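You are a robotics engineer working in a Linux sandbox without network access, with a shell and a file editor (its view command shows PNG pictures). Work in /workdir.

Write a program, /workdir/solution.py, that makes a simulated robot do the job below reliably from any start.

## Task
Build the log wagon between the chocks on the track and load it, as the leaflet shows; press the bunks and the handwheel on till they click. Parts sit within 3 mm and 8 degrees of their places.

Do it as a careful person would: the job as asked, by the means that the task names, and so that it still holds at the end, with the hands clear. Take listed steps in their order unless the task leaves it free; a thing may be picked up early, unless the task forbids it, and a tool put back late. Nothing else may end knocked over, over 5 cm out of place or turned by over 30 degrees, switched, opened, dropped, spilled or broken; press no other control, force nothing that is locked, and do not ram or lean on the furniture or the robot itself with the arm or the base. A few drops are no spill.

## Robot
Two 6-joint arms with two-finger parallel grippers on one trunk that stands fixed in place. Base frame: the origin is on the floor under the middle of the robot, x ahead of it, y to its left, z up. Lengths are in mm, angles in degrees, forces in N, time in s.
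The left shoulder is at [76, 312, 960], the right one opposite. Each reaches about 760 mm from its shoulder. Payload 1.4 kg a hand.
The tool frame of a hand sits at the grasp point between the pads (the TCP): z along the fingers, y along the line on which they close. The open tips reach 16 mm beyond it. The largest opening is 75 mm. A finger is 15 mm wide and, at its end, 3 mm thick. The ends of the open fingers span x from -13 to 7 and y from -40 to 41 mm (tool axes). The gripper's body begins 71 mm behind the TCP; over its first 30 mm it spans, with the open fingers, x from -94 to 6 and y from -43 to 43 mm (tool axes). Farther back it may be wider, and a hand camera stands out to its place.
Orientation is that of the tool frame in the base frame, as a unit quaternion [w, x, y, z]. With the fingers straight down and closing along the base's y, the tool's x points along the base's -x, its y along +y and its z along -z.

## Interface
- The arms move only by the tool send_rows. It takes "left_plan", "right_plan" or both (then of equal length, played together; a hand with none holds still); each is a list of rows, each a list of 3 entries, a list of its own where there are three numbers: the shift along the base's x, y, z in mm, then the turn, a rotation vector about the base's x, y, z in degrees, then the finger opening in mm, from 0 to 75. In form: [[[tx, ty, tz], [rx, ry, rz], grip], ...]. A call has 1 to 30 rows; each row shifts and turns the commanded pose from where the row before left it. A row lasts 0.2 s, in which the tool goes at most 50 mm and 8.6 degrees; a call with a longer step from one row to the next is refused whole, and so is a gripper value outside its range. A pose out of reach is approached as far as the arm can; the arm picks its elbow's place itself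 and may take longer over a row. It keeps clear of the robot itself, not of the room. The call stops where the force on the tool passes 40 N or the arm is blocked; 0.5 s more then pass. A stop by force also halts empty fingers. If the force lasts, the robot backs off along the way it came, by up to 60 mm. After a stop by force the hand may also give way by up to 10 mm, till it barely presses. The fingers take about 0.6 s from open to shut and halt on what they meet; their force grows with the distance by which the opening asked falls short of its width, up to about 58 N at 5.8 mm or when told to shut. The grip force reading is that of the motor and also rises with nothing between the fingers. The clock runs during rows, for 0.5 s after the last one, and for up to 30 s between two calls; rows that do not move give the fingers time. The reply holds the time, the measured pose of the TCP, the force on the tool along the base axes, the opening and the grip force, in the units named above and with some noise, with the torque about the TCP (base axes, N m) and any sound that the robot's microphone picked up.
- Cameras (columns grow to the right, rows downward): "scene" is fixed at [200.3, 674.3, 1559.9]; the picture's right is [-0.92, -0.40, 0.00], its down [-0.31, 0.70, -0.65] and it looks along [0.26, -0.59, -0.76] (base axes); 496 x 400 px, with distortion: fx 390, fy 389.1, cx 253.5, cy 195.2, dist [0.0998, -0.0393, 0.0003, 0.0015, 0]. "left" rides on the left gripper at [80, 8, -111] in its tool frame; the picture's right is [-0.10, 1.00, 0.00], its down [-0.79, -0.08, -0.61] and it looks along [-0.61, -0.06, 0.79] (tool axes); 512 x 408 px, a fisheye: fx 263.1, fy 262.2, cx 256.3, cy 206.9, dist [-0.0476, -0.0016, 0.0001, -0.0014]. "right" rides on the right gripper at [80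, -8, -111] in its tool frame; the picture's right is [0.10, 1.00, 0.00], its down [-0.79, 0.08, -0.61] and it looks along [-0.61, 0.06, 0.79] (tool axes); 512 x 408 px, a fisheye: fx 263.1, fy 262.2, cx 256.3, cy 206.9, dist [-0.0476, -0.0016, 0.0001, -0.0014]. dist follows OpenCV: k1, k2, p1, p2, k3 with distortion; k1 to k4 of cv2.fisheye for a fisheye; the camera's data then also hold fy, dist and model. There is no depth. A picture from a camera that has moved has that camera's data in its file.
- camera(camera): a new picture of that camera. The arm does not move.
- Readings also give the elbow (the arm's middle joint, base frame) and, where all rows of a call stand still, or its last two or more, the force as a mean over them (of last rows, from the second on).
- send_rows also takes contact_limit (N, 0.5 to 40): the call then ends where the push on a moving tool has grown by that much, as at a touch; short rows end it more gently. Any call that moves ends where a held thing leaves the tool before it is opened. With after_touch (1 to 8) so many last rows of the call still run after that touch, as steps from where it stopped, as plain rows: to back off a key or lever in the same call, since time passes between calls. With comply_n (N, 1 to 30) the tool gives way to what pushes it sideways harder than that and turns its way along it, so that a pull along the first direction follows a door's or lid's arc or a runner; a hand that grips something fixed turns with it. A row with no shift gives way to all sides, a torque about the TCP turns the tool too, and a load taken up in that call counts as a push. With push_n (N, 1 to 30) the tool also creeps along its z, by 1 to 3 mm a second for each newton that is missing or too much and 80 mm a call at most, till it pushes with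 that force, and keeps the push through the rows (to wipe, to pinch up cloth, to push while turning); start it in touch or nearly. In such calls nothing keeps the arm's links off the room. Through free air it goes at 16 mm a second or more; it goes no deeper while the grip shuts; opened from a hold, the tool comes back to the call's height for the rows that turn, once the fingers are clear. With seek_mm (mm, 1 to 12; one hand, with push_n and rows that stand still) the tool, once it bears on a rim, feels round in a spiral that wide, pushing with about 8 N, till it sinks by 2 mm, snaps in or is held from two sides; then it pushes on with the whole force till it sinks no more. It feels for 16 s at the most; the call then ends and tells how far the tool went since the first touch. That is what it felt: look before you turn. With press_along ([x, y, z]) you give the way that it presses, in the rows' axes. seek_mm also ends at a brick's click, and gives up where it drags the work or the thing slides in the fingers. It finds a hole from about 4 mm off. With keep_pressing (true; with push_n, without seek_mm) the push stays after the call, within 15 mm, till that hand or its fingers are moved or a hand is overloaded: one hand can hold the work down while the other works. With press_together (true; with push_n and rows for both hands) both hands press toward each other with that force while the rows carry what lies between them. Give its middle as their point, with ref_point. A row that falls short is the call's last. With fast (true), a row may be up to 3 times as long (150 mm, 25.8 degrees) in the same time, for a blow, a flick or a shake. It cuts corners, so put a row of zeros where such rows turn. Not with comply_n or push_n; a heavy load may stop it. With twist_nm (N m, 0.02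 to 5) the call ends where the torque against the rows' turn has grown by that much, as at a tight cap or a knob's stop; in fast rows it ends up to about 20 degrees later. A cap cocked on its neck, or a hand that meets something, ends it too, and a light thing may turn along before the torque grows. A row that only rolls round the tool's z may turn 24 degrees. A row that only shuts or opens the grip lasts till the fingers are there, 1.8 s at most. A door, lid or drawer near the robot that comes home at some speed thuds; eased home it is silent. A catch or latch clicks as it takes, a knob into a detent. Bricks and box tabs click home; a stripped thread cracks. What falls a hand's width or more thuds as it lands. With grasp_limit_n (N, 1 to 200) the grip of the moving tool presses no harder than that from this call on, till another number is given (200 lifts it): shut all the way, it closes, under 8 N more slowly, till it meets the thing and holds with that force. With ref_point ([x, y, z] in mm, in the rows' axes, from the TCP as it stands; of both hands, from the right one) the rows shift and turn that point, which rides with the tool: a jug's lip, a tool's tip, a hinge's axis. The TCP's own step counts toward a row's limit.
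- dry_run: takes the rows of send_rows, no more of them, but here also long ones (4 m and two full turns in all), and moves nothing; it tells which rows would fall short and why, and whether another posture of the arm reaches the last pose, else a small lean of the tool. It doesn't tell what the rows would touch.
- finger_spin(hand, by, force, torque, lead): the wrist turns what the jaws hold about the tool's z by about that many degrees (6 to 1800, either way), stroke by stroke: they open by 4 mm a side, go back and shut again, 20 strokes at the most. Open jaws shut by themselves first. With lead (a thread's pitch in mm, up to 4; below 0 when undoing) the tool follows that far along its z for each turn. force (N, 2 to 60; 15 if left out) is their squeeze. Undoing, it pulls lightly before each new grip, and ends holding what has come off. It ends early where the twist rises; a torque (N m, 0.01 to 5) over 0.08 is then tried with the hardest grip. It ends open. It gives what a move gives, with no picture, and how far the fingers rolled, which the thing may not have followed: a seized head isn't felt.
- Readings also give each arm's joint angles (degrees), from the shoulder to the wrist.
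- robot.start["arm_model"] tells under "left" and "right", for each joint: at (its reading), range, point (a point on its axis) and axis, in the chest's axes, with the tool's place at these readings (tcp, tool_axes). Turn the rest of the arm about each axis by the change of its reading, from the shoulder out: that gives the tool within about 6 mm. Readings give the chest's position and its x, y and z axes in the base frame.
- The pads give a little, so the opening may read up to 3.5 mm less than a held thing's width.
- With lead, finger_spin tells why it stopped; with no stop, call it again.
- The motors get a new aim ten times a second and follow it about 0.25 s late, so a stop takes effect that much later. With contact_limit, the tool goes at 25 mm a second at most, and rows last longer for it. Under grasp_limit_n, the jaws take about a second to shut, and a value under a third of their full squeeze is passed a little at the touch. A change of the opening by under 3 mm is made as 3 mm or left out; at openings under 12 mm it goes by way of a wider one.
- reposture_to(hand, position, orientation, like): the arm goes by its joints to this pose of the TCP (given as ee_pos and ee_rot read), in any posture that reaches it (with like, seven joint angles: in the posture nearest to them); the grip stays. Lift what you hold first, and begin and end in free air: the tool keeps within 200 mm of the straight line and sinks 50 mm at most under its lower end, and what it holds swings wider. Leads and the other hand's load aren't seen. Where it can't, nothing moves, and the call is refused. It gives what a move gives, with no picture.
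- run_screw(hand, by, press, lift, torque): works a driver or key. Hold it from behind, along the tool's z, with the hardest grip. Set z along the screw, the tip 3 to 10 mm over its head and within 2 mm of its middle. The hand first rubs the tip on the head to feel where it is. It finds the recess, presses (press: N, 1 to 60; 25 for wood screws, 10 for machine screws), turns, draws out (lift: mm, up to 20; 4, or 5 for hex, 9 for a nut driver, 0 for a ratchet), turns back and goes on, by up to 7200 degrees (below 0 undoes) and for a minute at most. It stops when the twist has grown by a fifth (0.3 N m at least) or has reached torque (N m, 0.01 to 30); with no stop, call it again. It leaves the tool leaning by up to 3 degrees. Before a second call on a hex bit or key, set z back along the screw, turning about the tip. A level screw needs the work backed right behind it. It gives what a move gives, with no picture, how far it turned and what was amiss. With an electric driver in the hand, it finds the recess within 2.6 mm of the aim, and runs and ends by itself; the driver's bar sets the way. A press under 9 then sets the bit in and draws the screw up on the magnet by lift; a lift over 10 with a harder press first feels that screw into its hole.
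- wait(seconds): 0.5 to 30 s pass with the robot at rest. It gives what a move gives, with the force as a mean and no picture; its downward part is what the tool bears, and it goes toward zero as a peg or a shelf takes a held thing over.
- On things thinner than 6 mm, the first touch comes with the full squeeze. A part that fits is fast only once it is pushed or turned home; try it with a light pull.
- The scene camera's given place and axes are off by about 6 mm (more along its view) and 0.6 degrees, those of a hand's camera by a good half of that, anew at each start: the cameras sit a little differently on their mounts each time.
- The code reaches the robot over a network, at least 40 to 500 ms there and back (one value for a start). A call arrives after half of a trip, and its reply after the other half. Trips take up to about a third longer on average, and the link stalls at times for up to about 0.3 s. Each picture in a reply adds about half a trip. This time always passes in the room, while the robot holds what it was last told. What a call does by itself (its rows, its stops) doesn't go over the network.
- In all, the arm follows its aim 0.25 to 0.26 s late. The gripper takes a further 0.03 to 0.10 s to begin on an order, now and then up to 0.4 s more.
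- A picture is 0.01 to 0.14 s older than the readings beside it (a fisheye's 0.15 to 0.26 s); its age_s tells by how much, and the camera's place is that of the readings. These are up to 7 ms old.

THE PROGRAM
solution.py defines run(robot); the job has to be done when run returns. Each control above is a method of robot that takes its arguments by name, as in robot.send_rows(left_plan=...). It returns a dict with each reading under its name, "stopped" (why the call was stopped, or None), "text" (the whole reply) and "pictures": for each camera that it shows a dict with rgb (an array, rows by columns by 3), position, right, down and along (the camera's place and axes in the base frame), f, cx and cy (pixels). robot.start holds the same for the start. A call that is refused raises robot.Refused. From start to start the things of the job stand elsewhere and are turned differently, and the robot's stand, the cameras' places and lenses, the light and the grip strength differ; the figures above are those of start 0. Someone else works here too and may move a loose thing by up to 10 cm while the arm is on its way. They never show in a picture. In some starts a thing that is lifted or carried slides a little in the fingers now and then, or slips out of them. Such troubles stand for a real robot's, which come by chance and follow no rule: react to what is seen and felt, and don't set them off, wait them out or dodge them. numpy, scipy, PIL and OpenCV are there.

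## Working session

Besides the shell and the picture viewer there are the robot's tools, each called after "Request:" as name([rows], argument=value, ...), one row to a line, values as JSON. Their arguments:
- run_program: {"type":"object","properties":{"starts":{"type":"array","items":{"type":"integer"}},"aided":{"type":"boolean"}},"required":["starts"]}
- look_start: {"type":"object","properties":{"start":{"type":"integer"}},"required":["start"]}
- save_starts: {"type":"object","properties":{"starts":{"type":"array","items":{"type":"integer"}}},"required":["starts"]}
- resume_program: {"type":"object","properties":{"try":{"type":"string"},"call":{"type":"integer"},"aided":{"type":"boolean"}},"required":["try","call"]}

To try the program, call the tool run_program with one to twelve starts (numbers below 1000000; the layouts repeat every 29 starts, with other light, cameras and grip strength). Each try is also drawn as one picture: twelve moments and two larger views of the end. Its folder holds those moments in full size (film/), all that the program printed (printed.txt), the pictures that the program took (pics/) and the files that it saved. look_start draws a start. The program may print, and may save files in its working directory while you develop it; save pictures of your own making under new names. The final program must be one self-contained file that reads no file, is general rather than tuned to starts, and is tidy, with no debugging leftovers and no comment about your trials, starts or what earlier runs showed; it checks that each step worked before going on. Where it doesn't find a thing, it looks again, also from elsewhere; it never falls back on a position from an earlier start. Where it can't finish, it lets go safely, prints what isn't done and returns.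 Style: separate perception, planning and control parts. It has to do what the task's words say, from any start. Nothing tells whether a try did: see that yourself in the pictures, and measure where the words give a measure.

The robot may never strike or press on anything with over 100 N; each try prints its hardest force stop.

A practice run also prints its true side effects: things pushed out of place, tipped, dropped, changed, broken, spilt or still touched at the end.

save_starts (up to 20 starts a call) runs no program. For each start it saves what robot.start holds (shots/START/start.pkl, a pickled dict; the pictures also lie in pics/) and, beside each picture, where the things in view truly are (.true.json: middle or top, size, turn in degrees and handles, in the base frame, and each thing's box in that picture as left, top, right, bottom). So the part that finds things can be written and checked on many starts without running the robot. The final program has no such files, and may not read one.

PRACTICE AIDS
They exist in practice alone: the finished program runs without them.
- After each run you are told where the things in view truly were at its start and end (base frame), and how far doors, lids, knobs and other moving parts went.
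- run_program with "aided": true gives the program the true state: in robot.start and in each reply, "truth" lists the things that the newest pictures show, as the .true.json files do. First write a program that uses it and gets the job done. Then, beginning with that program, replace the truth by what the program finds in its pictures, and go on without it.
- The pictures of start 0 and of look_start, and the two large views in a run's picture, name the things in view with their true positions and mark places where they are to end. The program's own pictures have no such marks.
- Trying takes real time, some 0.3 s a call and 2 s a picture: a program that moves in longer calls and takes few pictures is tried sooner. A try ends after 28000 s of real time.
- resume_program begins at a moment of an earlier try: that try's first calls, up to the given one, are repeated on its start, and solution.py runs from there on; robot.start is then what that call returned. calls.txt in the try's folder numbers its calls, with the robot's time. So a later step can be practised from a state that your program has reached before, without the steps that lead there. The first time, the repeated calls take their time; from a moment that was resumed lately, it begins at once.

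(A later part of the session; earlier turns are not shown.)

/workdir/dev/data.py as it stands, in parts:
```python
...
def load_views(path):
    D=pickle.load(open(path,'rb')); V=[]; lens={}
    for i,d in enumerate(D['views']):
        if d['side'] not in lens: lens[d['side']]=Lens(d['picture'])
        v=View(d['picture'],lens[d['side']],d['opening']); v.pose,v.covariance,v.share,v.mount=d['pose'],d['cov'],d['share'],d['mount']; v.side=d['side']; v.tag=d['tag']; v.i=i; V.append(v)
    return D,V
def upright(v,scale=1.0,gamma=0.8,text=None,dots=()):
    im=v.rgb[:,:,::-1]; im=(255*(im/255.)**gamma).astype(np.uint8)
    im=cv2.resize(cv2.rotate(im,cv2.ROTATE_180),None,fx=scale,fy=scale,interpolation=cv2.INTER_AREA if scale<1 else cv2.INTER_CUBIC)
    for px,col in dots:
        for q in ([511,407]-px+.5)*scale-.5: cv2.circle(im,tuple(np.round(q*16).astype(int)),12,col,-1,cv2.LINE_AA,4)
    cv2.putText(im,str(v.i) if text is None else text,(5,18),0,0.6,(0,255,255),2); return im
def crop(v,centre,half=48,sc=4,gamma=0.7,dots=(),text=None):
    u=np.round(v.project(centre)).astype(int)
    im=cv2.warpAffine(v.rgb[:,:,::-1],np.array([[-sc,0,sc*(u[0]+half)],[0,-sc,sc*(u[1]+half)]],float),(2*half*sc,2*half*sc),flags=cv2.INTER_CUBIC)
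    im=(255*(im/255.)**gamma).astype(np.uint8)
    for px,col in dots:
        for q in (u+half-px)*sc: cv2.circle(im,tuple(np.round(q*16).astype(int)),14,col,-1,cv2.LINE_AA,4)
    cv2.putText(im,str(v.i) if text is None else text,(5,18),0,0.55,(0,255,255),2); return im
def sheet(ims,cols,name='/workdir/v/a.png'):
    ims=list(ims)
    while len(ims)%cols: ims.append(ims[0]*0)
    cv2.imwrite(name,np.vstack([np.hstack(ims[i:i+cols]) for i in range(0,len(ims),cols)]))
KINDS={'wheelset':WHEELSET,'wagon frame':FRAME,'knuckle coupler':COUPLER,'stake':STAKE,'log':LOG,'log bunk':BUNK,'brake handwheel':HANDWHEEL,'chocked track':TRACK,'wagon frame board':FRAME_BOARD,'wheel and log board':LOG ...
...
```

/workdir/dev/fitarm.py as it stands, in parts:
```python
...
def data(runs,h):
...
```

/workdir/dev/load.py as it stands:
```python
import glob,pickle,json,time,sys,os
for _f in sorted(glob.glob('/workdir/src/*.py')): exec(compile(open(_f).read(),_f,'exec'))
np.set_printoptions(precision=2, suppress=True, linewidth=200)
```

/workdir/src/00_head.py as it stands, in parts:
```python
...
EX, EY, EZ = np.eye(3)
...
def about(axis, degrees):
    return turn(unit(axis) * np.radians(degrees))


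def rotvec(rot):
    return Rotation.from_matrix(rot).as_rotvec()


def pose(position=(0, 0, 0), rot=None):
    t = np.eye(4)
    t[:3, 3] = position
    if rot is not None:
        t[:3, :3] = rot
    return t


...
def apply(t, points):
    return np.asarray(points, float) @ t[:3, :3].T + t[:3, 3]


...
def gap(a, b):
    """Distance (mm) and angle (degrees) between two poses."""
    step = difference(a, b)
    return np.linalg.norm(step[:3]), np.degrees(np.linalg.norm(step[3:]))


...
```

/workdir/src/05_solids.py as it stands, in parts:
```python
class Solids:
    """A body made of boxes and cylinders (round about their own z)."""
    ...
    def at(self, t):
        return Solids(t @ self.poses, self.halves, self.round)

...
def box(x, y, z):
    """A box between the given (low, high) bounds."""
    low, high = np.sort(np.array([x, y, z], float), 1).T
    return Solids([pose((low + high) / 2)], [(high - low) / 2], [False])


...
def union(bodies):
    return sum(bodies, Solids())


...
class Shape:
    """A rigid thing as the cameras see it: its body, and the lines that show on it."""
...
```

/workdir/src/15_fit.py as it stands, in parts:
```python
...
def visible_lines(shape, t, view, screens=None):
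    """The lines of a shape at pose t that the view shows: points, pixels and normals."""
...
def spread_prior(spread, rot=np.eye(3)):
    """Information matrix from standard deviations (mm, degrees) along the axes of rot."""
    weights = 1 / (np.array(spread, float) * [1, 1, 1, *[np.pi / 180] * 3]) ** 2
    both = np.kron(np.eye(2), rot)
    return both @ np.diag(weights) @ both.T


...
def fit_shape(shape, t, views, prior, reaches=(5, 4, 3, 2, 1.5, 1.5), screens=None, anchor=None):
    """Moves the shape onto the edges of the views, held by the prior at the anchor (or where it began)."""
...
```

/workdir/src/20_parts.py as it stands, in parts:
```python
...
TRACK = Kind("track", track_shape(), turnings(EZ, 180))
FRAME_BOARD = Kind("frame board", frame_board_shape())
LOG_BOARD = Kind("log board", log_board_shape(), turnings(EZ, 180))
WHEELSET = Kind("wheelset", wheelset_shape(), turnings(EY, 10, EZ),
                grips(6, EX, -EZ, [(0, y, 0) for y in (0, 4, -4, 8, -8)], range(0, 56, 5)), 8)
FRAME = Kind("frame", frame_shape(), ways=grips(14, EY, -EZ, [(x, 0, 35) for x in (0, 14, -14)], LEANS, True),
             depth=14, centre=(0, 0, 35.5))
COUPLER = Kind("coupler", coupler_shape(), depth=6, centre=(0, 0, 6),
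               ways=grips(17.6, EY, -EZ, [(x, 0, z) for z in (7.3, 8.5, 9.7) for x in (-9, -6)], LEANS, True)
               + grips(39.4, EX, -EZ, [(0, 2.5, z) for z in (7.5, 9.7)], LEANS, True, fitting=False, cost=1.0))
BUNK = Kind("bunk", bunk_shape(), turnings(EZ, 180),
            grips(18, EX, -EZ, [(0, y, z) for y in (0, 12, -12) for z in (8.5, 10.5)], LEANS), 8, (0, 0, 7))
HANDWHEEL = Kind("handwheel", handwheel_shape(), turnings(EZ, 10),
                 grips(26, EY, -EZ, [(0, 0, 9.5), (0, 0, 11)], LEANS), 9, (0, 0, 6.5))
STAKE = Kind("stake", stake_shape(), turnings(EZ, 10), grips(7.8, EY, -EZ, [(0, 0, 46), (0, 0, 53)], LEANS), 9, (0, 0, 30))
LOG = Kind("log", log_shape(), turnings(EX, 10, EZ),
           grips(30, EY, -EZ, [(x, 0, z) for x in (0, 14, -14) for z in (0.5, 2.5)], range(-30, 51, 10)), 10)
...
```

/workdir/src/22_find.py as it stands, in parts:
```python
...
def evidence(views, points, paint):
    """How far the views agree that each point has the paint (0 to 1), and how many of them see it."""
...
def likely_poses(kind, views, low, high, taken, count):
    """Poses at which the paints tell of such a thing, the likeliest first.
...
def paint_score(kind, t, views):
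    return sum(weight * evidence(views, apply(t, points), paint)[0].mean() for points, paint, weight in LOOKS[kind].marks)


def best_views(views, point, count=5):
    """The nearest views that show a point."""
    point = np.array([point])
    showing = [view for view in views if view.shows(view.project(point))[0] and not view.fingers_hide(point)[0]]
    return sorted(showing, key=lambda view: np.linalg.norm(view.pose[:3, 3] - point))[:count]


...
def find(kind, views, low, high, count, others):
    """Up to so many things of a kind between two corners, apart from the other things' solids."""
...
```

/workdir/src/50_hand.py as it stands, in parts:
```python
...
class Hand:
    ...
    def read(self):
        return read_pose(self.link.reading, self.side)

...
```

View /workdir/v/a.png

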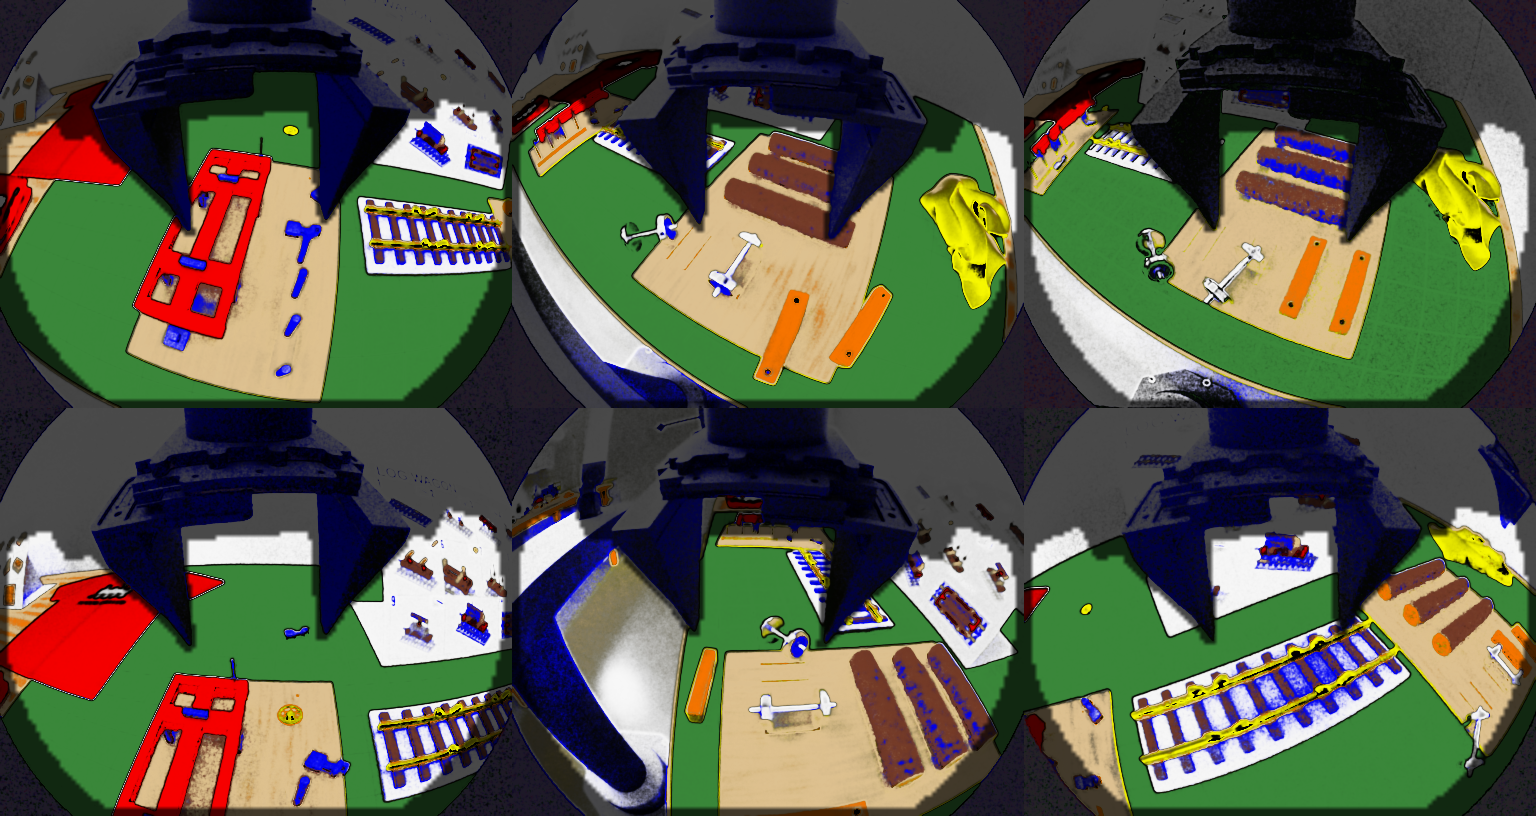

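```bash
cd /workdir; cat > dev/evalfind.py <<'E'
import os; os.environ['OPENBLAS_NUM_THREADS']='1'
exec(open('/workdir/dev/data.py').read())
cv2.setNumThreads(1)
def err(kind,a,b):
    if kind in(WHEELSET,LOG,STAKE,HANDWHEEL):
        ax={WHEELSET:1,LOG:0}.get(kind,2); c=a[:3,ax]@b[:3,ax]
        return np.linalg.norm(a[:3,3]-b[:3,3]),np.degrees(np.arccos(np.clip(abs(c) if ax<2 else c,-1,1)))
    return min((gap(a@s,b) for s in kind.symmetries),key=lambda g:g[1])
def run(path,verbose):
    D,V=load_views(path+'/views.pkl'); G=pickle.load(open(path+'/gt.pkl','rb')); others=Solids(); out=[]
    def go(kind,views,low,high,n):
        nonlocal others
        t=time.time(); F=find(kind,views,low,high,n,others); dt=time.time()-t
        gts=[g for g in G if g[0]==kind.name]; s=''
        for g in gts:
            e=[err(kind,f.pose,g[1]) for f in F]
            if not e: s+=' MISSING'; continue
            j=int(np.argmin([a[0] for a in e])); bad=e[j][0]>2 or e[j][1]>6
            s+=' %s[%.1f %.0f s%.2f/%.2f p%.2f]'%('BAD' if bad else '',*e[j],F[j].support,g[2],F[j].paint)
        fp=[f for _,f in find.rated if min(np.linalg.norm(apply(f.pose,kind.centre)-apply(g[1],kind.centre)) for g in gts)>15]
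        s+=' fp '+' '.join('s%.2f p%.2f'%(f.support,f.paint) for f in sorted(fp,key=lambda f:-f.support-.5*f.paint)[:1])
        if verbose or 'BAD' in s or 'MISS' in s: print(path[-7:],'%-11s %.1fs'%(kind.name,dt),s,flush=True)
        for f in F: others=others+kind.shape.body.at(f.pose)
        return F
    tr=go(TRACK,V[:6],(350,-100,742),(680,250,742),1)[0]; xt,yt=tr.pose[:2,3]
    L=[v for v in V if v.side=='left']; R=[v for v in V if v.side=='right']
    go(FRAME_BOARD,L,(xt-130,yt+190,742),(xt+20,yt+350,742),1); go(LOG_BOARD,R,(xt-110,yt-350,742),(xt+50,yt-200,742),1)
    go(FRAME,L,(xt-160,yt+180,742),(xt+60,yt+430,752),1); go(LOG,R,(xt-150,yt-400,742),(xt+200,yt-150,752),3)
    go(STAKE,L,(xt-240,yt+140,742),(xt+60,yt+330,755),4)
    go(COUPLER,L,(xt-240,yt+130,742),(xt+290,yt+430,752),2); go(HANDWHEEL,L,(xt-240,yt+130,742),(xt+290,yt+430,752),1)
    go(BUNK,R,(xt-240,yt-490,742),(xt+60,yt-90,754),2); go(WHEELSET,R,(xt-240,yt-490,742),(xt+60,yt-90,754),2)
for p in sys.argv[2:]: run(p,int(sys.argv[1]))
E
(python dev/evalfind.py 1 runs/010_start4 > /tmp/a.txt 2>&1 & python dev/evalfind.py 1 runs/010_start5 > /tmp/b.txt 2>&1; wait); cat /tmp/a.txt /tmp/b.txt
```

```text
_start4 track       1.0s  [0.1 0 s0.65/0.64 p0.95] fp s0.51 p0.62
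_start4 frame board 0.6s  [0.3 0 s0.64/0.67 p0.63] fp s0.31 p0.40
_start4 log board   0.4s  [0.1 0 s0.68/0.70 p0.55] fp s0.48 p0.38
_start4 frame       1.9s  [0.1 0 s0.77/0.77 p0.87] fp s0.44 p0.63
_start4 log         0.7s  [0.2 0 s0.71/0.70 p0.55] [0.0 0 s0.77/0.72 p0.56] [0.3 0 s0.78/0.76 p0.60] fp s0.55 p0.51
_start4 stake       1.6s  BAD[5.6 5 s0.81/0.74 p0.64] BAD[3.0 1 s0.80/0.72 p0.45] BAD[2.7 0 s0.85/0.69 p0.43] [0.1 0 s0.73/0.69 p0.48] fp s0.33 p0.38
_start4 coupler     2.2s  [0.7 1 s0.74/0.71 p0.52] [0.4 0 s0.77/0.73 p0.42] fp 
_start4 handwheel   0.7s  BAD[1.4 8 s0.58/0.62 p0.75] fp 
_start4 bunk        1.3s  [0.1 0 s0.78/0.74 p0.66] [0.4 1 s0.71/0.73 p0.63] fp s0.53 p0.52
_start4 wheelset    2.6s  BAD[106.2 54 s0.53/0.54 p1.11] [0.1 0 s0.53/0.54 p1.11] fp s0.25 p1.01
_start5 track       1.0s  [1.2 2 s0.53/0.53 p0.88] fp s0.43 p0.54
_start5 frame board 0.6s  [0.0 0 s0.66/0.67 p0.65] fp s0.51 p0.39
_start5 log board   0.4s  [0.2 0 s0.59/0.62 p0.51] fp s0.45 p0.27
_start5 frame       1.8s  [0.1 0 s0.71/0.69 p0.85] fp s0.34 p0.59
_start5 log         0.6s  BAD[115.8 0 s0.46/0.61 p0.28] BAD[59.5 0 s0.46/0.56 p0.28] BAD[5.7 0 s0.46/0.63 p0.28] fp s0.43 p0.19
_start5 stake       1.8s  BAD[4.0 0 s0.74/0.67 p0.40] BAD[37.0 0 s0.69/0.65 p0.43] BAD[2.6 0 s0.69/0.63 p0.43] BAD[37.3 0 s0.69/0.57 p0.43] fp s0.36 p0.33
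_start5 coupler     2.2s  [0.5 1 s0.62/0.62 p0.50] [0.7 1 s0.74/0.65 p0.43] fp s0.30 p0.25
_start5 handwheel   0.8s  BAD[2.2 12 s0.54/0.51 p0.68] fp 
_start5 bunk        1.5s  [0.4 0 s0.67/0.81 p0.43] [0.4 1 s0.79/0.79 p0.59] fp s0.49 p0.52
_start5 wheelset    2.6s  MISSING MISSING fp s0.29 p1.11
```

```bash
cd /workdir; cat > /tmp/s.py <<'E'
exec(open('/workdir/dev/data.py').read())
ims=[]
for n in(4,5,7,10):
    D,V=load_views(f'runs/010_start{n}/views.pkl'); G=pickle.load(open(f'runs/010_start{n}/gt.pkl','rb'))
    R=[v for v in V if v.side=='right']; tr=[g for g in G if g[0]=='track'][0][1]; xt,yt=tr[:2,3]
    NK={k.name:k for k in KINDS.values()}
    others=union(NK[g[0]].shape.body.at(g[1]) for g in G if g[0] in('track','log board','log','bunk'))
    P=likely_poses(WHEELSET,R,np.array((xt-240,yt-490,742.)),np.array((xt+60,yt-90,754.)),others,8)
    for t in P: print(n,t[:3,3].round(),t[:3,1].round(2),'%.2f'%paint_score(WHEELSET,t,R))
    for g in G:
        if g[0]=='wheelset':
            print('  gt',g[1][:3,3].round(),g[1][:3,1].round(2),'%.2f'%paint_score(WHEELSET,g[1],R),[evidence(R,apply(g[1],p),pt)[0].round(1) for p,pt,w in LOOKS[WHEELSET].marks])
            if g[3]['tilt']>0:
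                for v in best_views(R,g[1][:3,3],4): ims.append(crop(v,g[1][:3,3],48,3,dots=[(visible_lines(WHEELSET.shape,g[1],v)[1][::2],(0,0,255))]))
sheet(ims,4)
E
python /tmp/s.py
```

```text
4 [ 296. -164.  769.] [-1.  0.  0.] 1.10
4 [396. -19. 764.] [ 0.85 -0.49  0.21] 1.07
4 [369.  -9. 759.] [0. 1. 0.] 0.94
4 [394.   4. 769.] [-1.  0.  0.] 0.97
4 [369.   4. 759.] [0. 1. 0.] 0.89
4 [394. -44. 759.] [-1.  0.  0.] 0.86
4 [394. -31. 772.] [-1.  0.  0.] 0.83
4 [181. -59. 779.] [0.   0.91 0.42] 0.84
  gt [278. -60. 763.] [-0.6   0.77 -0.19] 0.90 [array([0.7, 0.8, 0.7, 0.7, 0.8, 0.7, 0.7, 0.7, 0.6], dtype=float32), array([0. , 0. , 0. , 0. , 0.1, 0.2, 0.2, 0.2, 0.3, 0.3, 0.8, 0.9, 0.8, 0.3, 0. , 0. , 0. , 0. , 0. , 0.4, 0.2, 0.2, 0.1, 0. , 0.6, 0.9, 0.7, 0.3], dtype=float32), array([0. , 0. , 0. , 0.1, 0.1, 0.4, 0.1, 0.2, 0.1, 0. , 0. , 0.1, 0.5, 0. ], dtype=float32)]
  gt [ 296. -165.  768.] [1.   0.02 0.  ] 1.12 [array([0.8, 0.8, 0.8, 0.9, 0.9, 0.9, 0.8, 0.8, 0.9], dtype=float32), array([0.2, 0.3, 0.5, 0.4, 0.3, 0.2, 0. , 0. , 0.5, 0.8, 0.9, 0.8, 0.7, 0.2, 0.1, 0.1, 0.2, 0.4, 0.2, 0. , 0. , 0. , 0.3, 0.9, 0.9, 0.9, 0.5, 0.2], dtype=float32), array([0. , 0.1, 0.3, 0.4, 0.2, 0. , 0. , 0. , 0. , 0.3, 0.4, 0.2, 0. , 0. ], dtype=float32)]
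5 [508. -19. 767.] [-1.  0.  0.] 1.10
5 [513.  -6. 759.] [-1.  0.  0.] 1.13
5 [508.  11. 764.] [ 0.96 -0.17  0.21] 1.04
5 [483.  -4. 759.] [0. 1. 0.] 0.87
5 [500.  -4. 774.] [ 0.98 -0.    0.21] 0.83
5 [483.   9. 759.] [0. 1. 0.] 0.84
5 [513. -36. 759.] [-1.  0.  0.] 0.93
5 [465.   1. 782.] [-0.67 -0.22  0.71] 0.82
  gt [372. -69. 763.] [ 0.57  0.79 -0.19] 0.62 [array([0.6, 0.6, 0.5, 0.7, 0.6, 0.6, 0.6, 0.3, 0.5], dtype=float32), array([0. , 0. , 0. , 0.1, 0.1, 0. , 0. , 0. , 0.1, 0.7, 0.5, 0.5, 0.1, 0. , 0. , 0. , 0.1, 0.2, 0.1, 0. , 0. , 0. , 0.1, 0.7, 0.7, 0.5, 0. , 0. ], dtype=float32), array([0.1, 0.1, 0.1, 0.3, 0.5, 0.2, 0. , 0. , 0. , 0.2, 0.3, 0.1, 0. , 0. ], dtype=float32)]
  gt [ 386. -159.  767.] [-0.96  0.29 -0.02] 0.75 [array([0.6, 0.5, 0.6, 0.7, 0.8, 0.6, 0.5, 0.5, 0.5], dtype=float32), array([0. , 0. , 0.2, 0.2, 0.2, 0. , 0. , 0.1, 0.6, 0.7, 0.6, 0.6, 0.4, 0. , 0. , 0. , 0.1, 0.3, 0.2, 0.3, 0.3, 0.2, 0.5, 0.6, 0.7, 0.6, 0.4, 0. ], dtype=float32), array([0. , 0. , 0.3, 0.4, 0.3, 0.1, 0. , 0. , 0. , 0.3, 0.4, 0.2, 0. , 0. ], dtype=float32)]
7 [ 475. -117.  769.] [-1.  0.  0.] 1.00
7 [540.  46. 759.] [0. 1. 0.] 0.91
7 [463. -57. 769.] [-1.  0.  0.] 0.97
7 [648.  61. 784.] [ 0.71 -0.    0.71] 0.86
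7 [565.  13. 759.] [-1.  0.  0.] 0.88
7 [568.  41. 759.] [-1.  0.  0.] 0.94
7 [538.  58. 759.] [0. 1. 0.] 0.89
7 [648.  36. 784.] [ 0.71 -0.    0.71] 0.82
  gt [463. -56. 768.] [ 1.   -0.04  0.01] 0.99 [array([0.8, 0.7, 0.8, 0.9, 0.9, 0.9, 0.8, 0.7, 0.8], dtype=float32), array([0.1, 0.2, 0.3, 0.2, 0. , 0. , 0. , 0. , 0.6, 0.8, 0.9, 0.9, 0.3, 0.1, 0. , 0.2, 0.1, 0.3, 0. , 0. , 0. , 0. , 0.6, 0.9, 0.9, 0.8, 0.3, 0.1], dtype=float32), array([0. , 0.3, 0.5, 0.4, 0.1, 0. , 0. , 0. , 0.1, 0.4, 0.4, 0. , 0. , 0. ], dtype=float32)]
  gt [ 474. -117.  768.] [ 1.    0.03 -0.  ] 0.97 [array([0.8, 0.7, 0.9, 0.9, 0.9, 0.9, 0.9, 0.5, 0.8], dtype=float32), array([0.1, 0. , 0.1, 0.1, 0.2, 0. , 0. , 0. , 0. , 0.7, 0.9, 0.9, 0.8, 0.2, 0. , 0. , 0.2, 0.2, 0.3, 0. , 0. , 0. , 0. , 0.7, 0.9, 0.9, 0.6, 0. ], dtype=float32), array([0. , 0. , 0.3, 0.3, 0.5, 0.2, 0. , 0. , 0. , 0.2, 0.3, 0.4, 0. , 0. ], dtype=float32)]
10 [460. -62. 764.] [ 0.49 -0.85  0.21] 0.99
10 [553. -15. 759.] [-1.  0.  0.] 0.99
10 [545. -25. 767.] [-1.  0.  0.] 0.96
10 [523. -10. 759.] [0. 1. 0.] 0.92
10 [ 450. -165.  769.] [-1.  0.  0.] 0.98
10 [545.   0. 769.] [-1.  0.  0.] 0.93
10 [523.   3. 759.] [0. 1. 0.] 0.89
10 [550. -42. 759.] [-1.  0.  0.] 0.91
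  gt [460. -63. 764.] [ 0.45 -0.87  0.2 ] 1.07 [array([0.7, 0.7, 0.8, 0.8, 0.9, 0.9, 0.8, 0.9, 0.9], dtype=float32), array([0.5, 0.4, 0.2, 0. , 0. , 0. , 0. , 0.6, 0.9, 0.7, 0.5, 0.2, 0.3, 0.3, 0.6, 0.4, 0.1, 0. , 0. , 0. , 0. , 0.8, 0.8, 0.8, 0.8, 0.4, 0.5, 0.4], dtype=float32), array([0.3, 0.5, 0.1, 0. , 0. , 0. , 0. , 0.1, 0.6, 0. , 0. , 0. , 0. , 0.1], dtype=float32)]
  gt [ 450. -167.  768.] [ 1.   -0.07  0.01] 1.05 [array([0.9, 0.8, 0.9, 0.9, 0.9, 0.9, 0.9, 0.6, 0.9], dtype=float32), array([0.1, 0.1, 0.3, 0.2, 0.2, 0. , 0. , 0. , 0.4, 0.8, 0.9, 0.9, 0.5, 0.1, 0. , 0. , 0.2, 0.2, 0.2, 0. , 0. , 0. , 0.3, 0.9, 0.9, 0.9, 0.3, 0. ], dtype=float32), array([0. , 0.1, 0.3, 0.3, 0.3, 0. , 0. , 0. , 0. , 0.3, 0.3, 0.3, 0. , 0. ], dtype=float32)]
```

View /workdir/v/a.png

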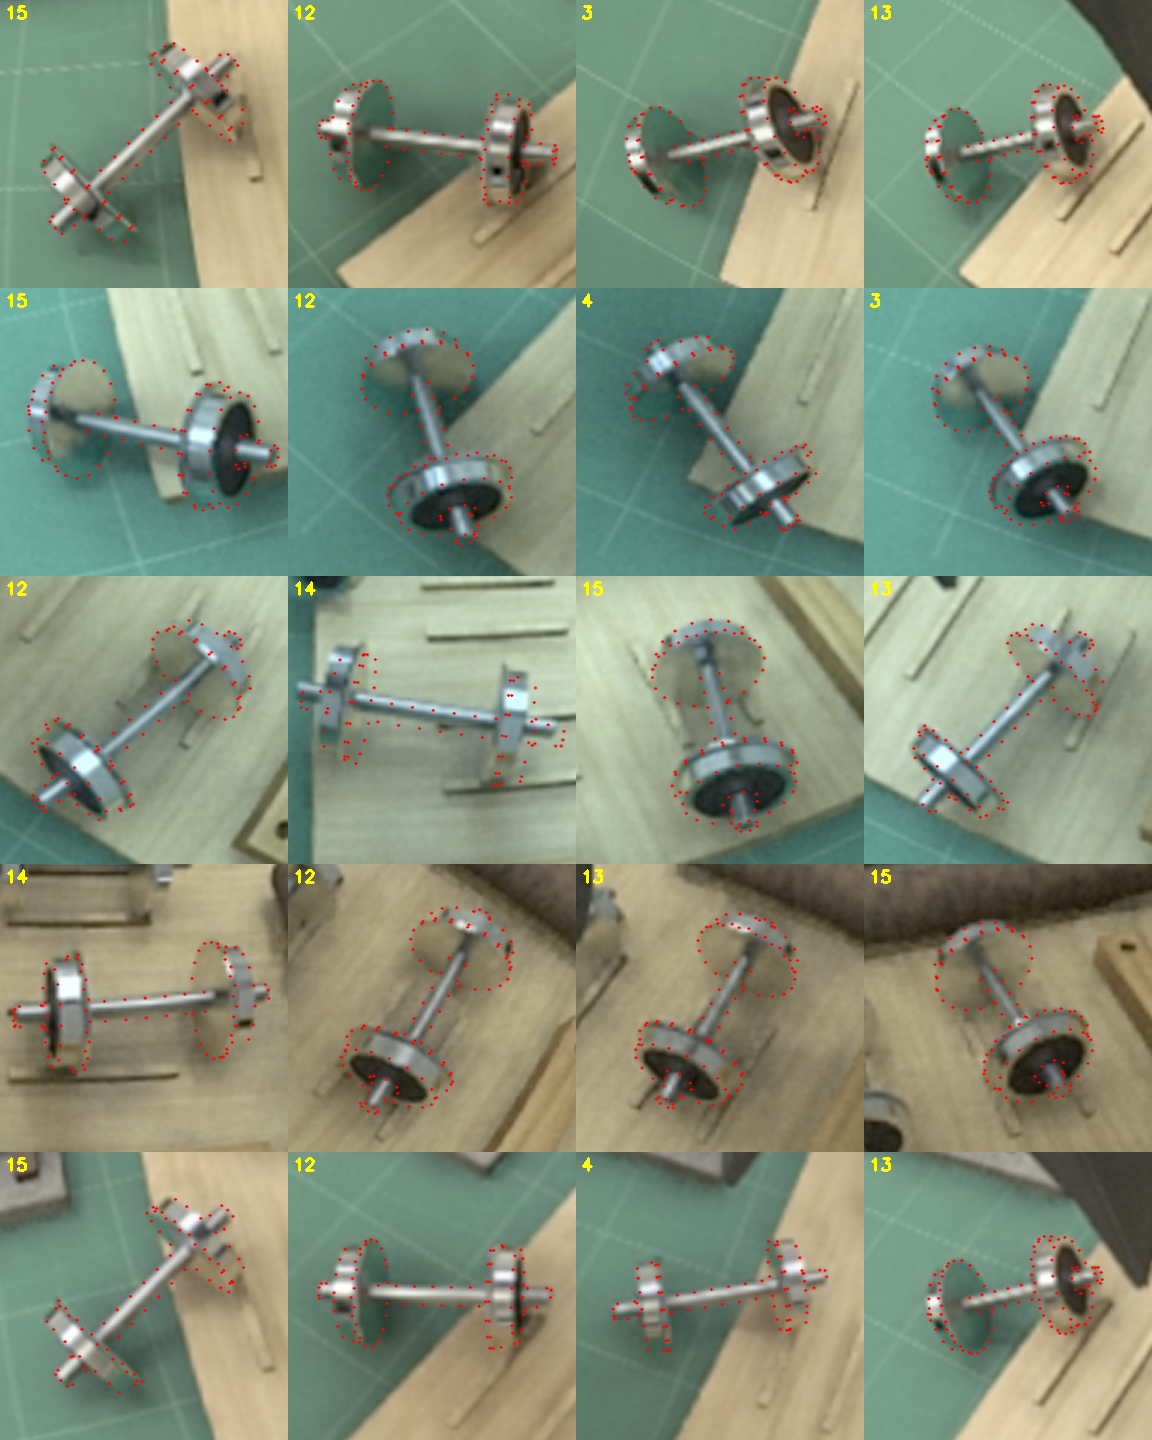

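```bash
cd /workdir; grep -h "share" runs/010_start*/log.txt | awk '{for(i=1;i<=NF;i++) if($i=="share") s=$(i+1); if(s<0.85) print}' | cut -c1-200 | head -20; cat > /tmp/s.py <<'E'
exec(open('/workdir/dev/data.py').read())
ims=[]
NK={k.name:k for k in KINDS.values()}
for n,name,j,half in((4,'stake',1,40),(2,'stake',0,40),(4,'handwheel',0,20),(7,'handwheel',0,20),(4,'coupler',1,30)):
    D,V=load_views(f'runs/010_start{n}/views.pkl'); G=pickle.load(open(f'runs/010_start{n}/gt.pkl','rb'))
    g=[g for g in G if g[0]==name][j]; k=NK[name]; c=apply(g[1],k.centre)
    for v in best_views(V,c,6): ims.append(crop(v,c,half,120//half,dots=[(visible_lines(k.shape,g[1],v)[1][::3],(0,0,255))]))
sheet(ims,6)
E
python /tmp/s.py
```

```text
0 left first share 0.76 innov [-3.92 -1.64  3.6  -1.2   2.41  1.21] sd [21.86 21.13  9.84  2.25  3.67  2.31] post [0.34 0.57 0.42] [16. 23. 95. 57. 92. 16.]
14 right spot share 0.84 innov [-0.91 -1.28  0.28 -0.22 -0.36 -0.18] sd [1.51 1.55 1.56 0.64 0.59 0.34] post [0.77 0.47 0.75] [ 18.  24.  99.  46.  71. -61.]
14 right spot share 0.71 innov [-0.3  -1.68 -0.25 -0.11  0.27 -0.46] sd [1.61 1.51 1.59 0.65 0.6  0.35] post [0.82 0.77 0.89] [ 11.  19. 105.  42.  73. -56.]
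14 right spot share 0.63 innov [-0.29 -2.24  0.07 -0.23 -0.03 -0.35] sd [1.44 1.64 1.59 0.65 0.62 0.35] post [1.16 0.8  1.33] [ 35.   1. 126.  44.  72. -60.]
4 right first share 0.81 innov [ 1.27 -0.46 -2.97  0.04 -0.01  0.34] sd [1.26 1.01 1.59 0.3  0.31 0.26] post [0.38 0.31 0.36] [38. 42. 66. 65. 93. 19.]
12 right spot share 0.66 innov [ 0.57  0.84 -0.98  0.19 -0.47 -0.07] sd [1.27 1.17 1.23 0.36 0.37 0.32] post [0.3  0.32 0.25] [33. 36. 80. 61. 90.  1.]
14 right spot share 0.00 innov [ 0.  0.  0. -0. -0.  0.] sd [1.52 1.52 1.57 0.64 0.6  0.35] post [1.52 1.52 1.57] [ 19.  15. 111.  45.  74. -58.]
16 right spot share 0.80 innov [-0.75  0.39  1.4   0.04 -0.8  -0.85] sd [1.39 1.42 1.63 0.35 0.4  0.34] post [0.37 0.48 0.28] [13. 57. 39. 66. 90.  2.]
17 right spot share 0.80 innov [ 0.75 -1.53 -1.4  -0.36  0.51  0.87] sd [1.21 1.08 1.02 0.3  0.29 0.26] post [0.27 0.24 0.24] [40. 58. 47. 48. 90.  1.]
13 right spot share 0.83 innov [-0.08 -0.56 -0.03  0.18  0.12 -0.11] sd [1.05 1.02 0.86 0.23 0.26 0.21] post [0.72 0.66 0.44] [ 1. 23. 98. 57. 93. -1.]
14 right spot share 0.62 innov [-0.6  -2.04  0.61 -0.39 -0.11 -0.41] sd [1.72 1.52 1.65 0.65 0.63 0.36] post [1.05 0.88 0.76] [  4.  10. 117.  46.  76. -62.]
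16 right spot share 0.71 innov [-1.19 -1.36  1.98 -0.1  -0.3  -0.22] sd [1.37 1.46 1.61 0.34 0.4  0.33] post [0.91 1.05 0.81] [ 4. 52. 47. 64. 93. -1.]
```

View /workdir/v/a.png

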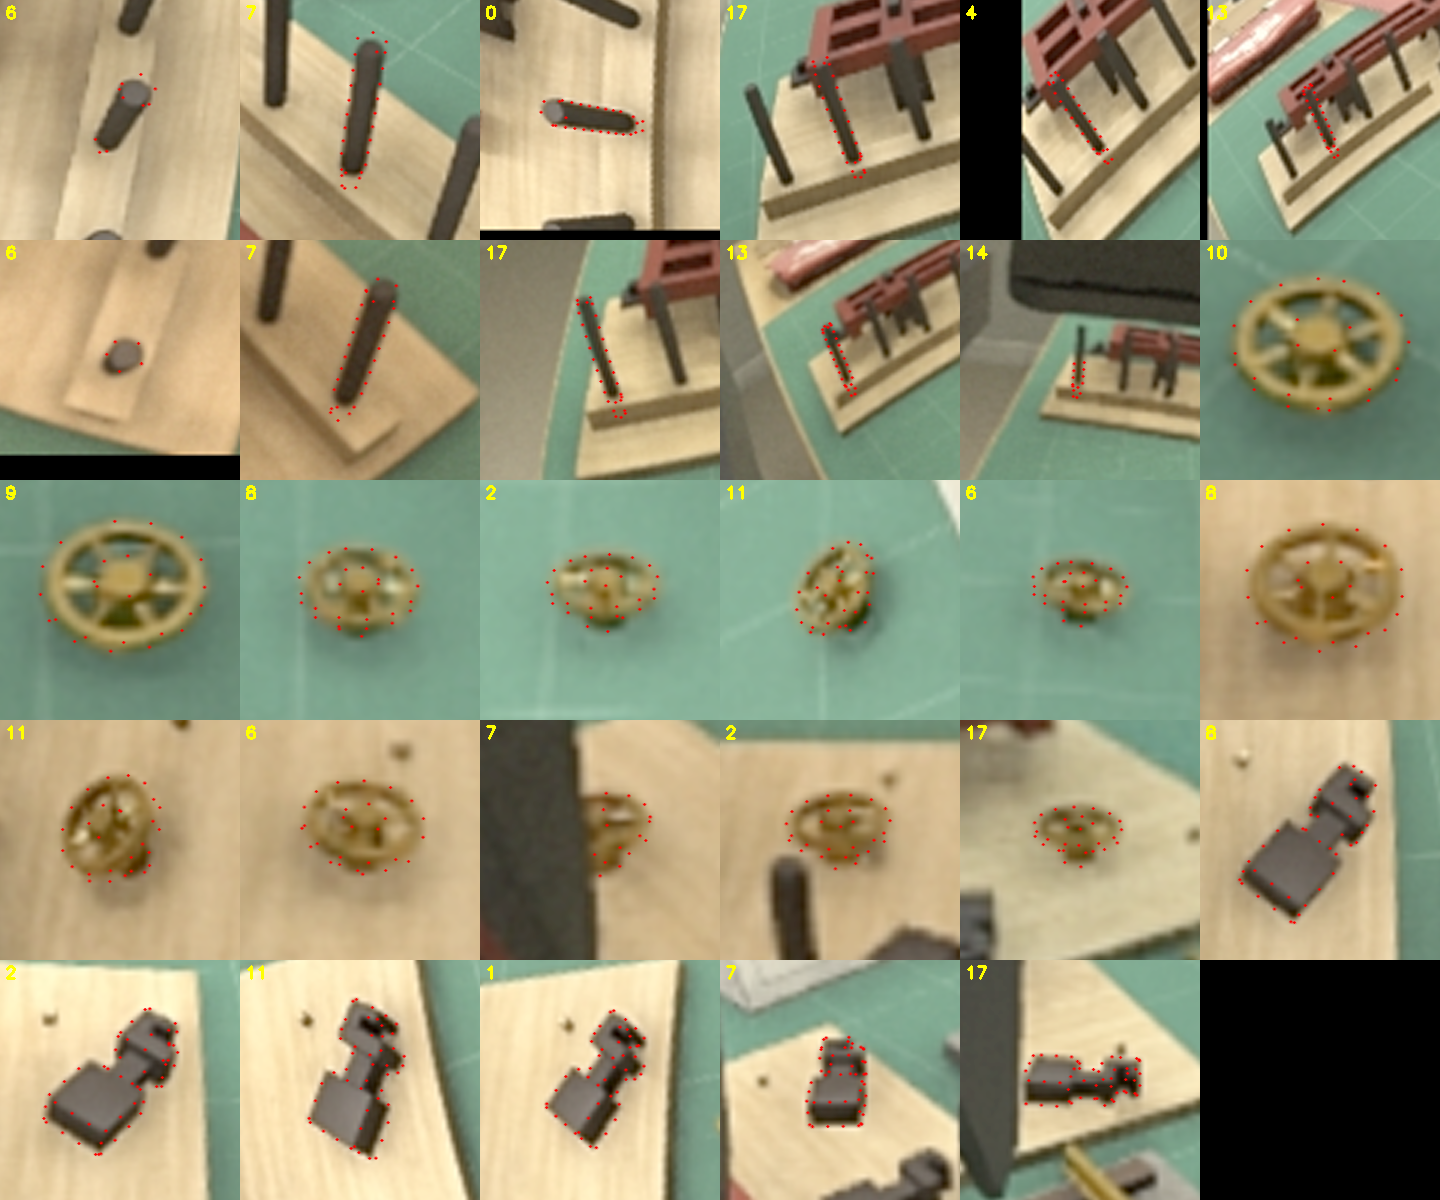

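```bash
cd /workdir; cat > /tmp/s.py <<'E'
exec(open('/workdir/dev/data.py').read())
ims=[]
for n in range(12):
    D,V=load_views(f'runs/010_start{n}/views.pkl'); G=pickle.load(open(f'runs/010_start{n}/gt.pkl','rb'))
    tr=[g for g in G if g[0]=='track'][0][1]; xt,yt=tr[:2,3]
    x=np.arange(420,-300,-2.5); y=np.arange(600,-600,-2.5)
    P=np.stack(np.broadcast_arrays(xt+x[:,None],yt+y[None],742.),-1).reshape(-1,3)
    best=np.zeros(len(P)); seen=np.zeros(len(P))
    for v in V:
        e,s=evidence([v],P,'mat'); e=e*(s+.3)/(s+1e-6); best=np.maximum(best,e*(s>0.15)); seen+=s
    im=np.stack([seen<0.2,best,best*0],-1).reshape(len(x),len(y),3); im=(np.clip(im,0,1)*200).astype(np.uint8)
    for g in range(-300,421,100): im[int((420-g)/2.5)-1,::3]=255
    for g in range(-500,600,100): im[::3,int((600-g)/2.5)]=255
    cv2.putText(im,'%d xt %d yt %d'%(n,xt,yt),(5,18),0,0.55,(0,255,255),2); ims.append(im)
sheet(ims,3)
E
python /tmp/s.py
```

```text
(no output)
```

View /workdir/v/a.png

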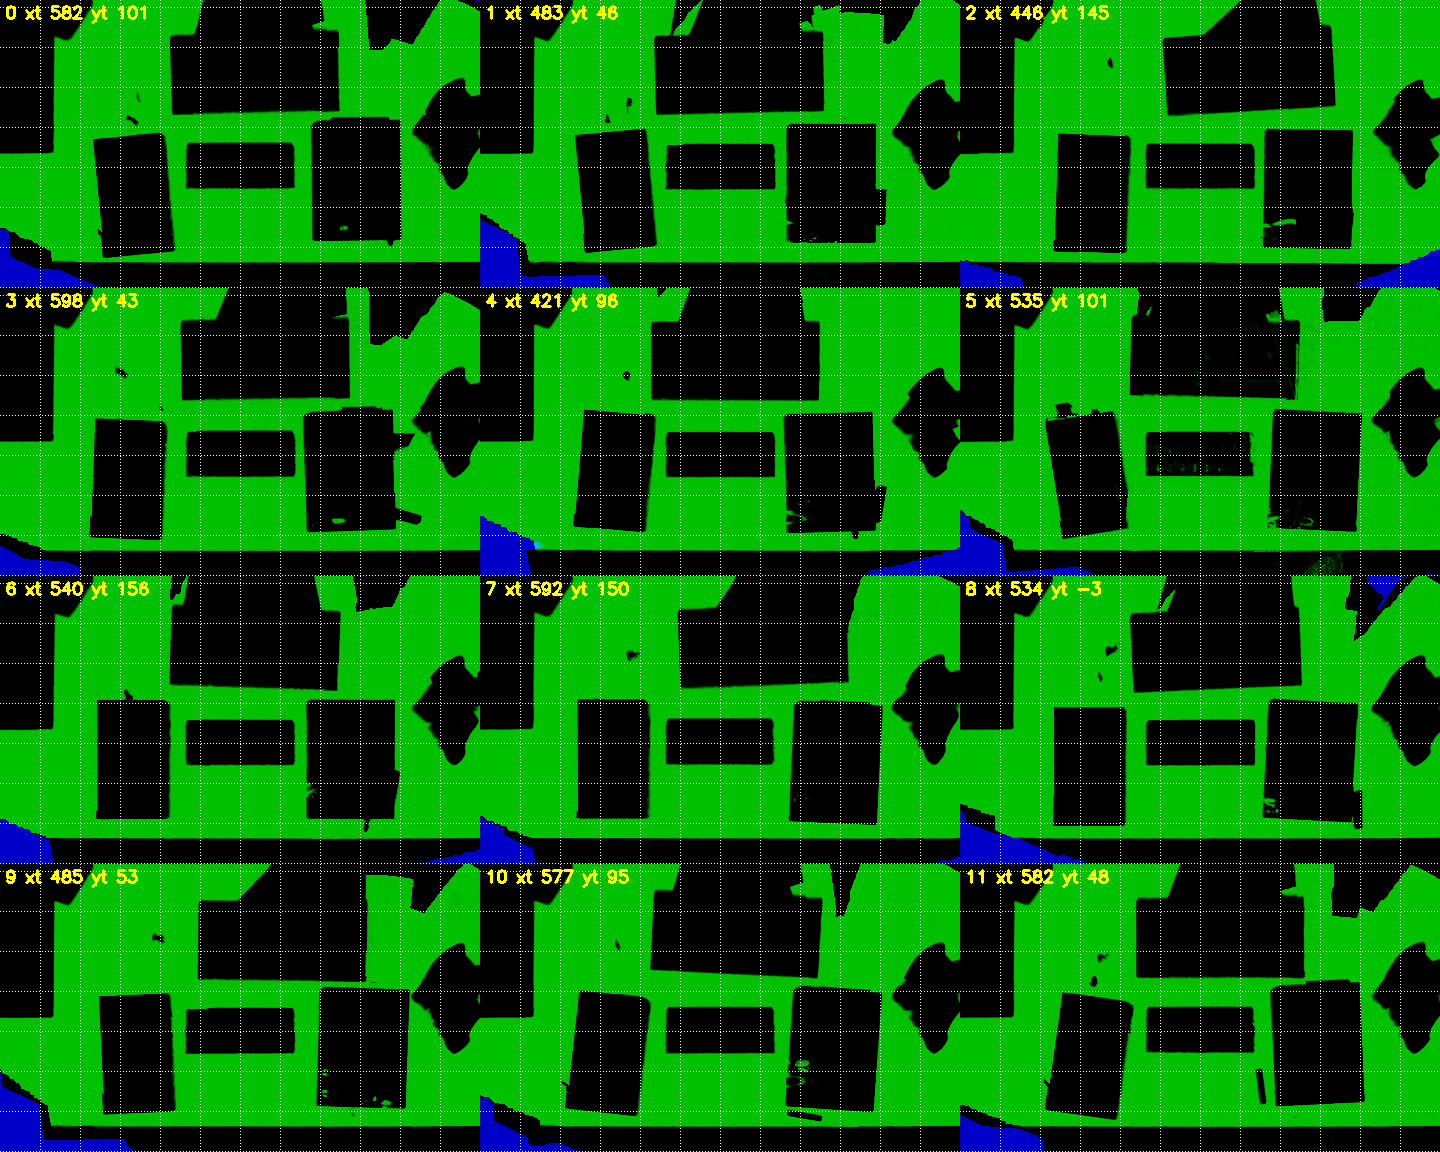

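```bash
cd /workdir; cat > /tmp/s.py <<'E'
exec(open('/workdir/dev/data.py').read())
ims=[]
for n,dy in((4,-37),(2,-125),(7,-108)):
    D,V=load_views(f'runs/010_start{n}/views.pkl'); G=pickle.load(open(f'runs/010_start{n}/gt.pkl','rb'))
    tr=[g for g in G if g[0]=='track'][0][1]; xt,yt=tr[:2,3]
    for H in(297,):
      sh=Shape(box((0,0.8),(-210,210),(0,H)),8.0)
      for lean in(15,19,23,27,31):
        f=fit_shape(sh,pose((xt+142,yt+dy,742),about(EY,lean)),V,spread_prior([10,10,0.2,0.2,5,3]),(10,8,6,5,4,3,2,1.5,1.5))
        print(n,H,lean,f.support,f.pose[:3,3]-[xt,yt,0],np.degrees(rotvec(f.pose[:3,:3])))
        if lean==19: 
            for i in(0,3): ims.append(upright(V[i],0.95,dots=[(visible_lines(sh,f.pose,V[i])[1],(0,0,255))]))
sheet(ims,3)
E
python /tmp/s.py
```

```text
4 297 15 0.6766632921145628 [143.22 -36.09 742.36] [ 0.66 28.43  1.14]
4 297 19 0.6752127689898735 [143.21 -36.09 742.36] [ 0.65 28.42  1.12]
4 297 23 0.6749847814842207 [143.2  -36.09 742.37] [ 0.65 28.43  1.11]
4 297 27 0.6746836040008363 [143.19 -36.09 742.38] [ 0.64 28.43  1.11]
4 297 31 0.67450909878968 [143.18 -36.09 742.38] [ 0.64 28.43  1.1 ]
2 297 15 0.6223439365013963 [ 146.66 -126.82  742.17] [-0.26 25.33  4.48]
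2 297 19 0.6173559341073257 [ 146.66 -126.89  742.18] [-0.32 25.2   4.37]
2 297 23 0.6750802306578217 [ 146.58 -126.32  742.31] [-0.16 29.57  5.25]
2 297 27 0.6736417363316763 [ 146.55 -126.34  742.34] [-0.19 29.51  5.21]
2 297 31 0.66934205192889 [ 146.53 -126.36  742.37] [-0.23 29.46  5.17]
7 297 15 0.6059258616156892 [ 151.29 -110.27  742.21] [-0.33 26.86  3.06]
7 297 19 0.6064431825180063 [ 151.25 -110.41  742.22] [-0.37 26.86  2.97]
7 297 23 0.6065071058188388 [ 151.22 -110.53  742.23] [-0.41 26.88  2.88]
7 297 27 0.6070970145730337 [ 151.19 -110.63  742.24] [-0.44 26.89  2.8 ]
7 297 31 0.6072635356906814 [ 151.16 -110.77  742.25] [-0.48 26.91  2.71]
```

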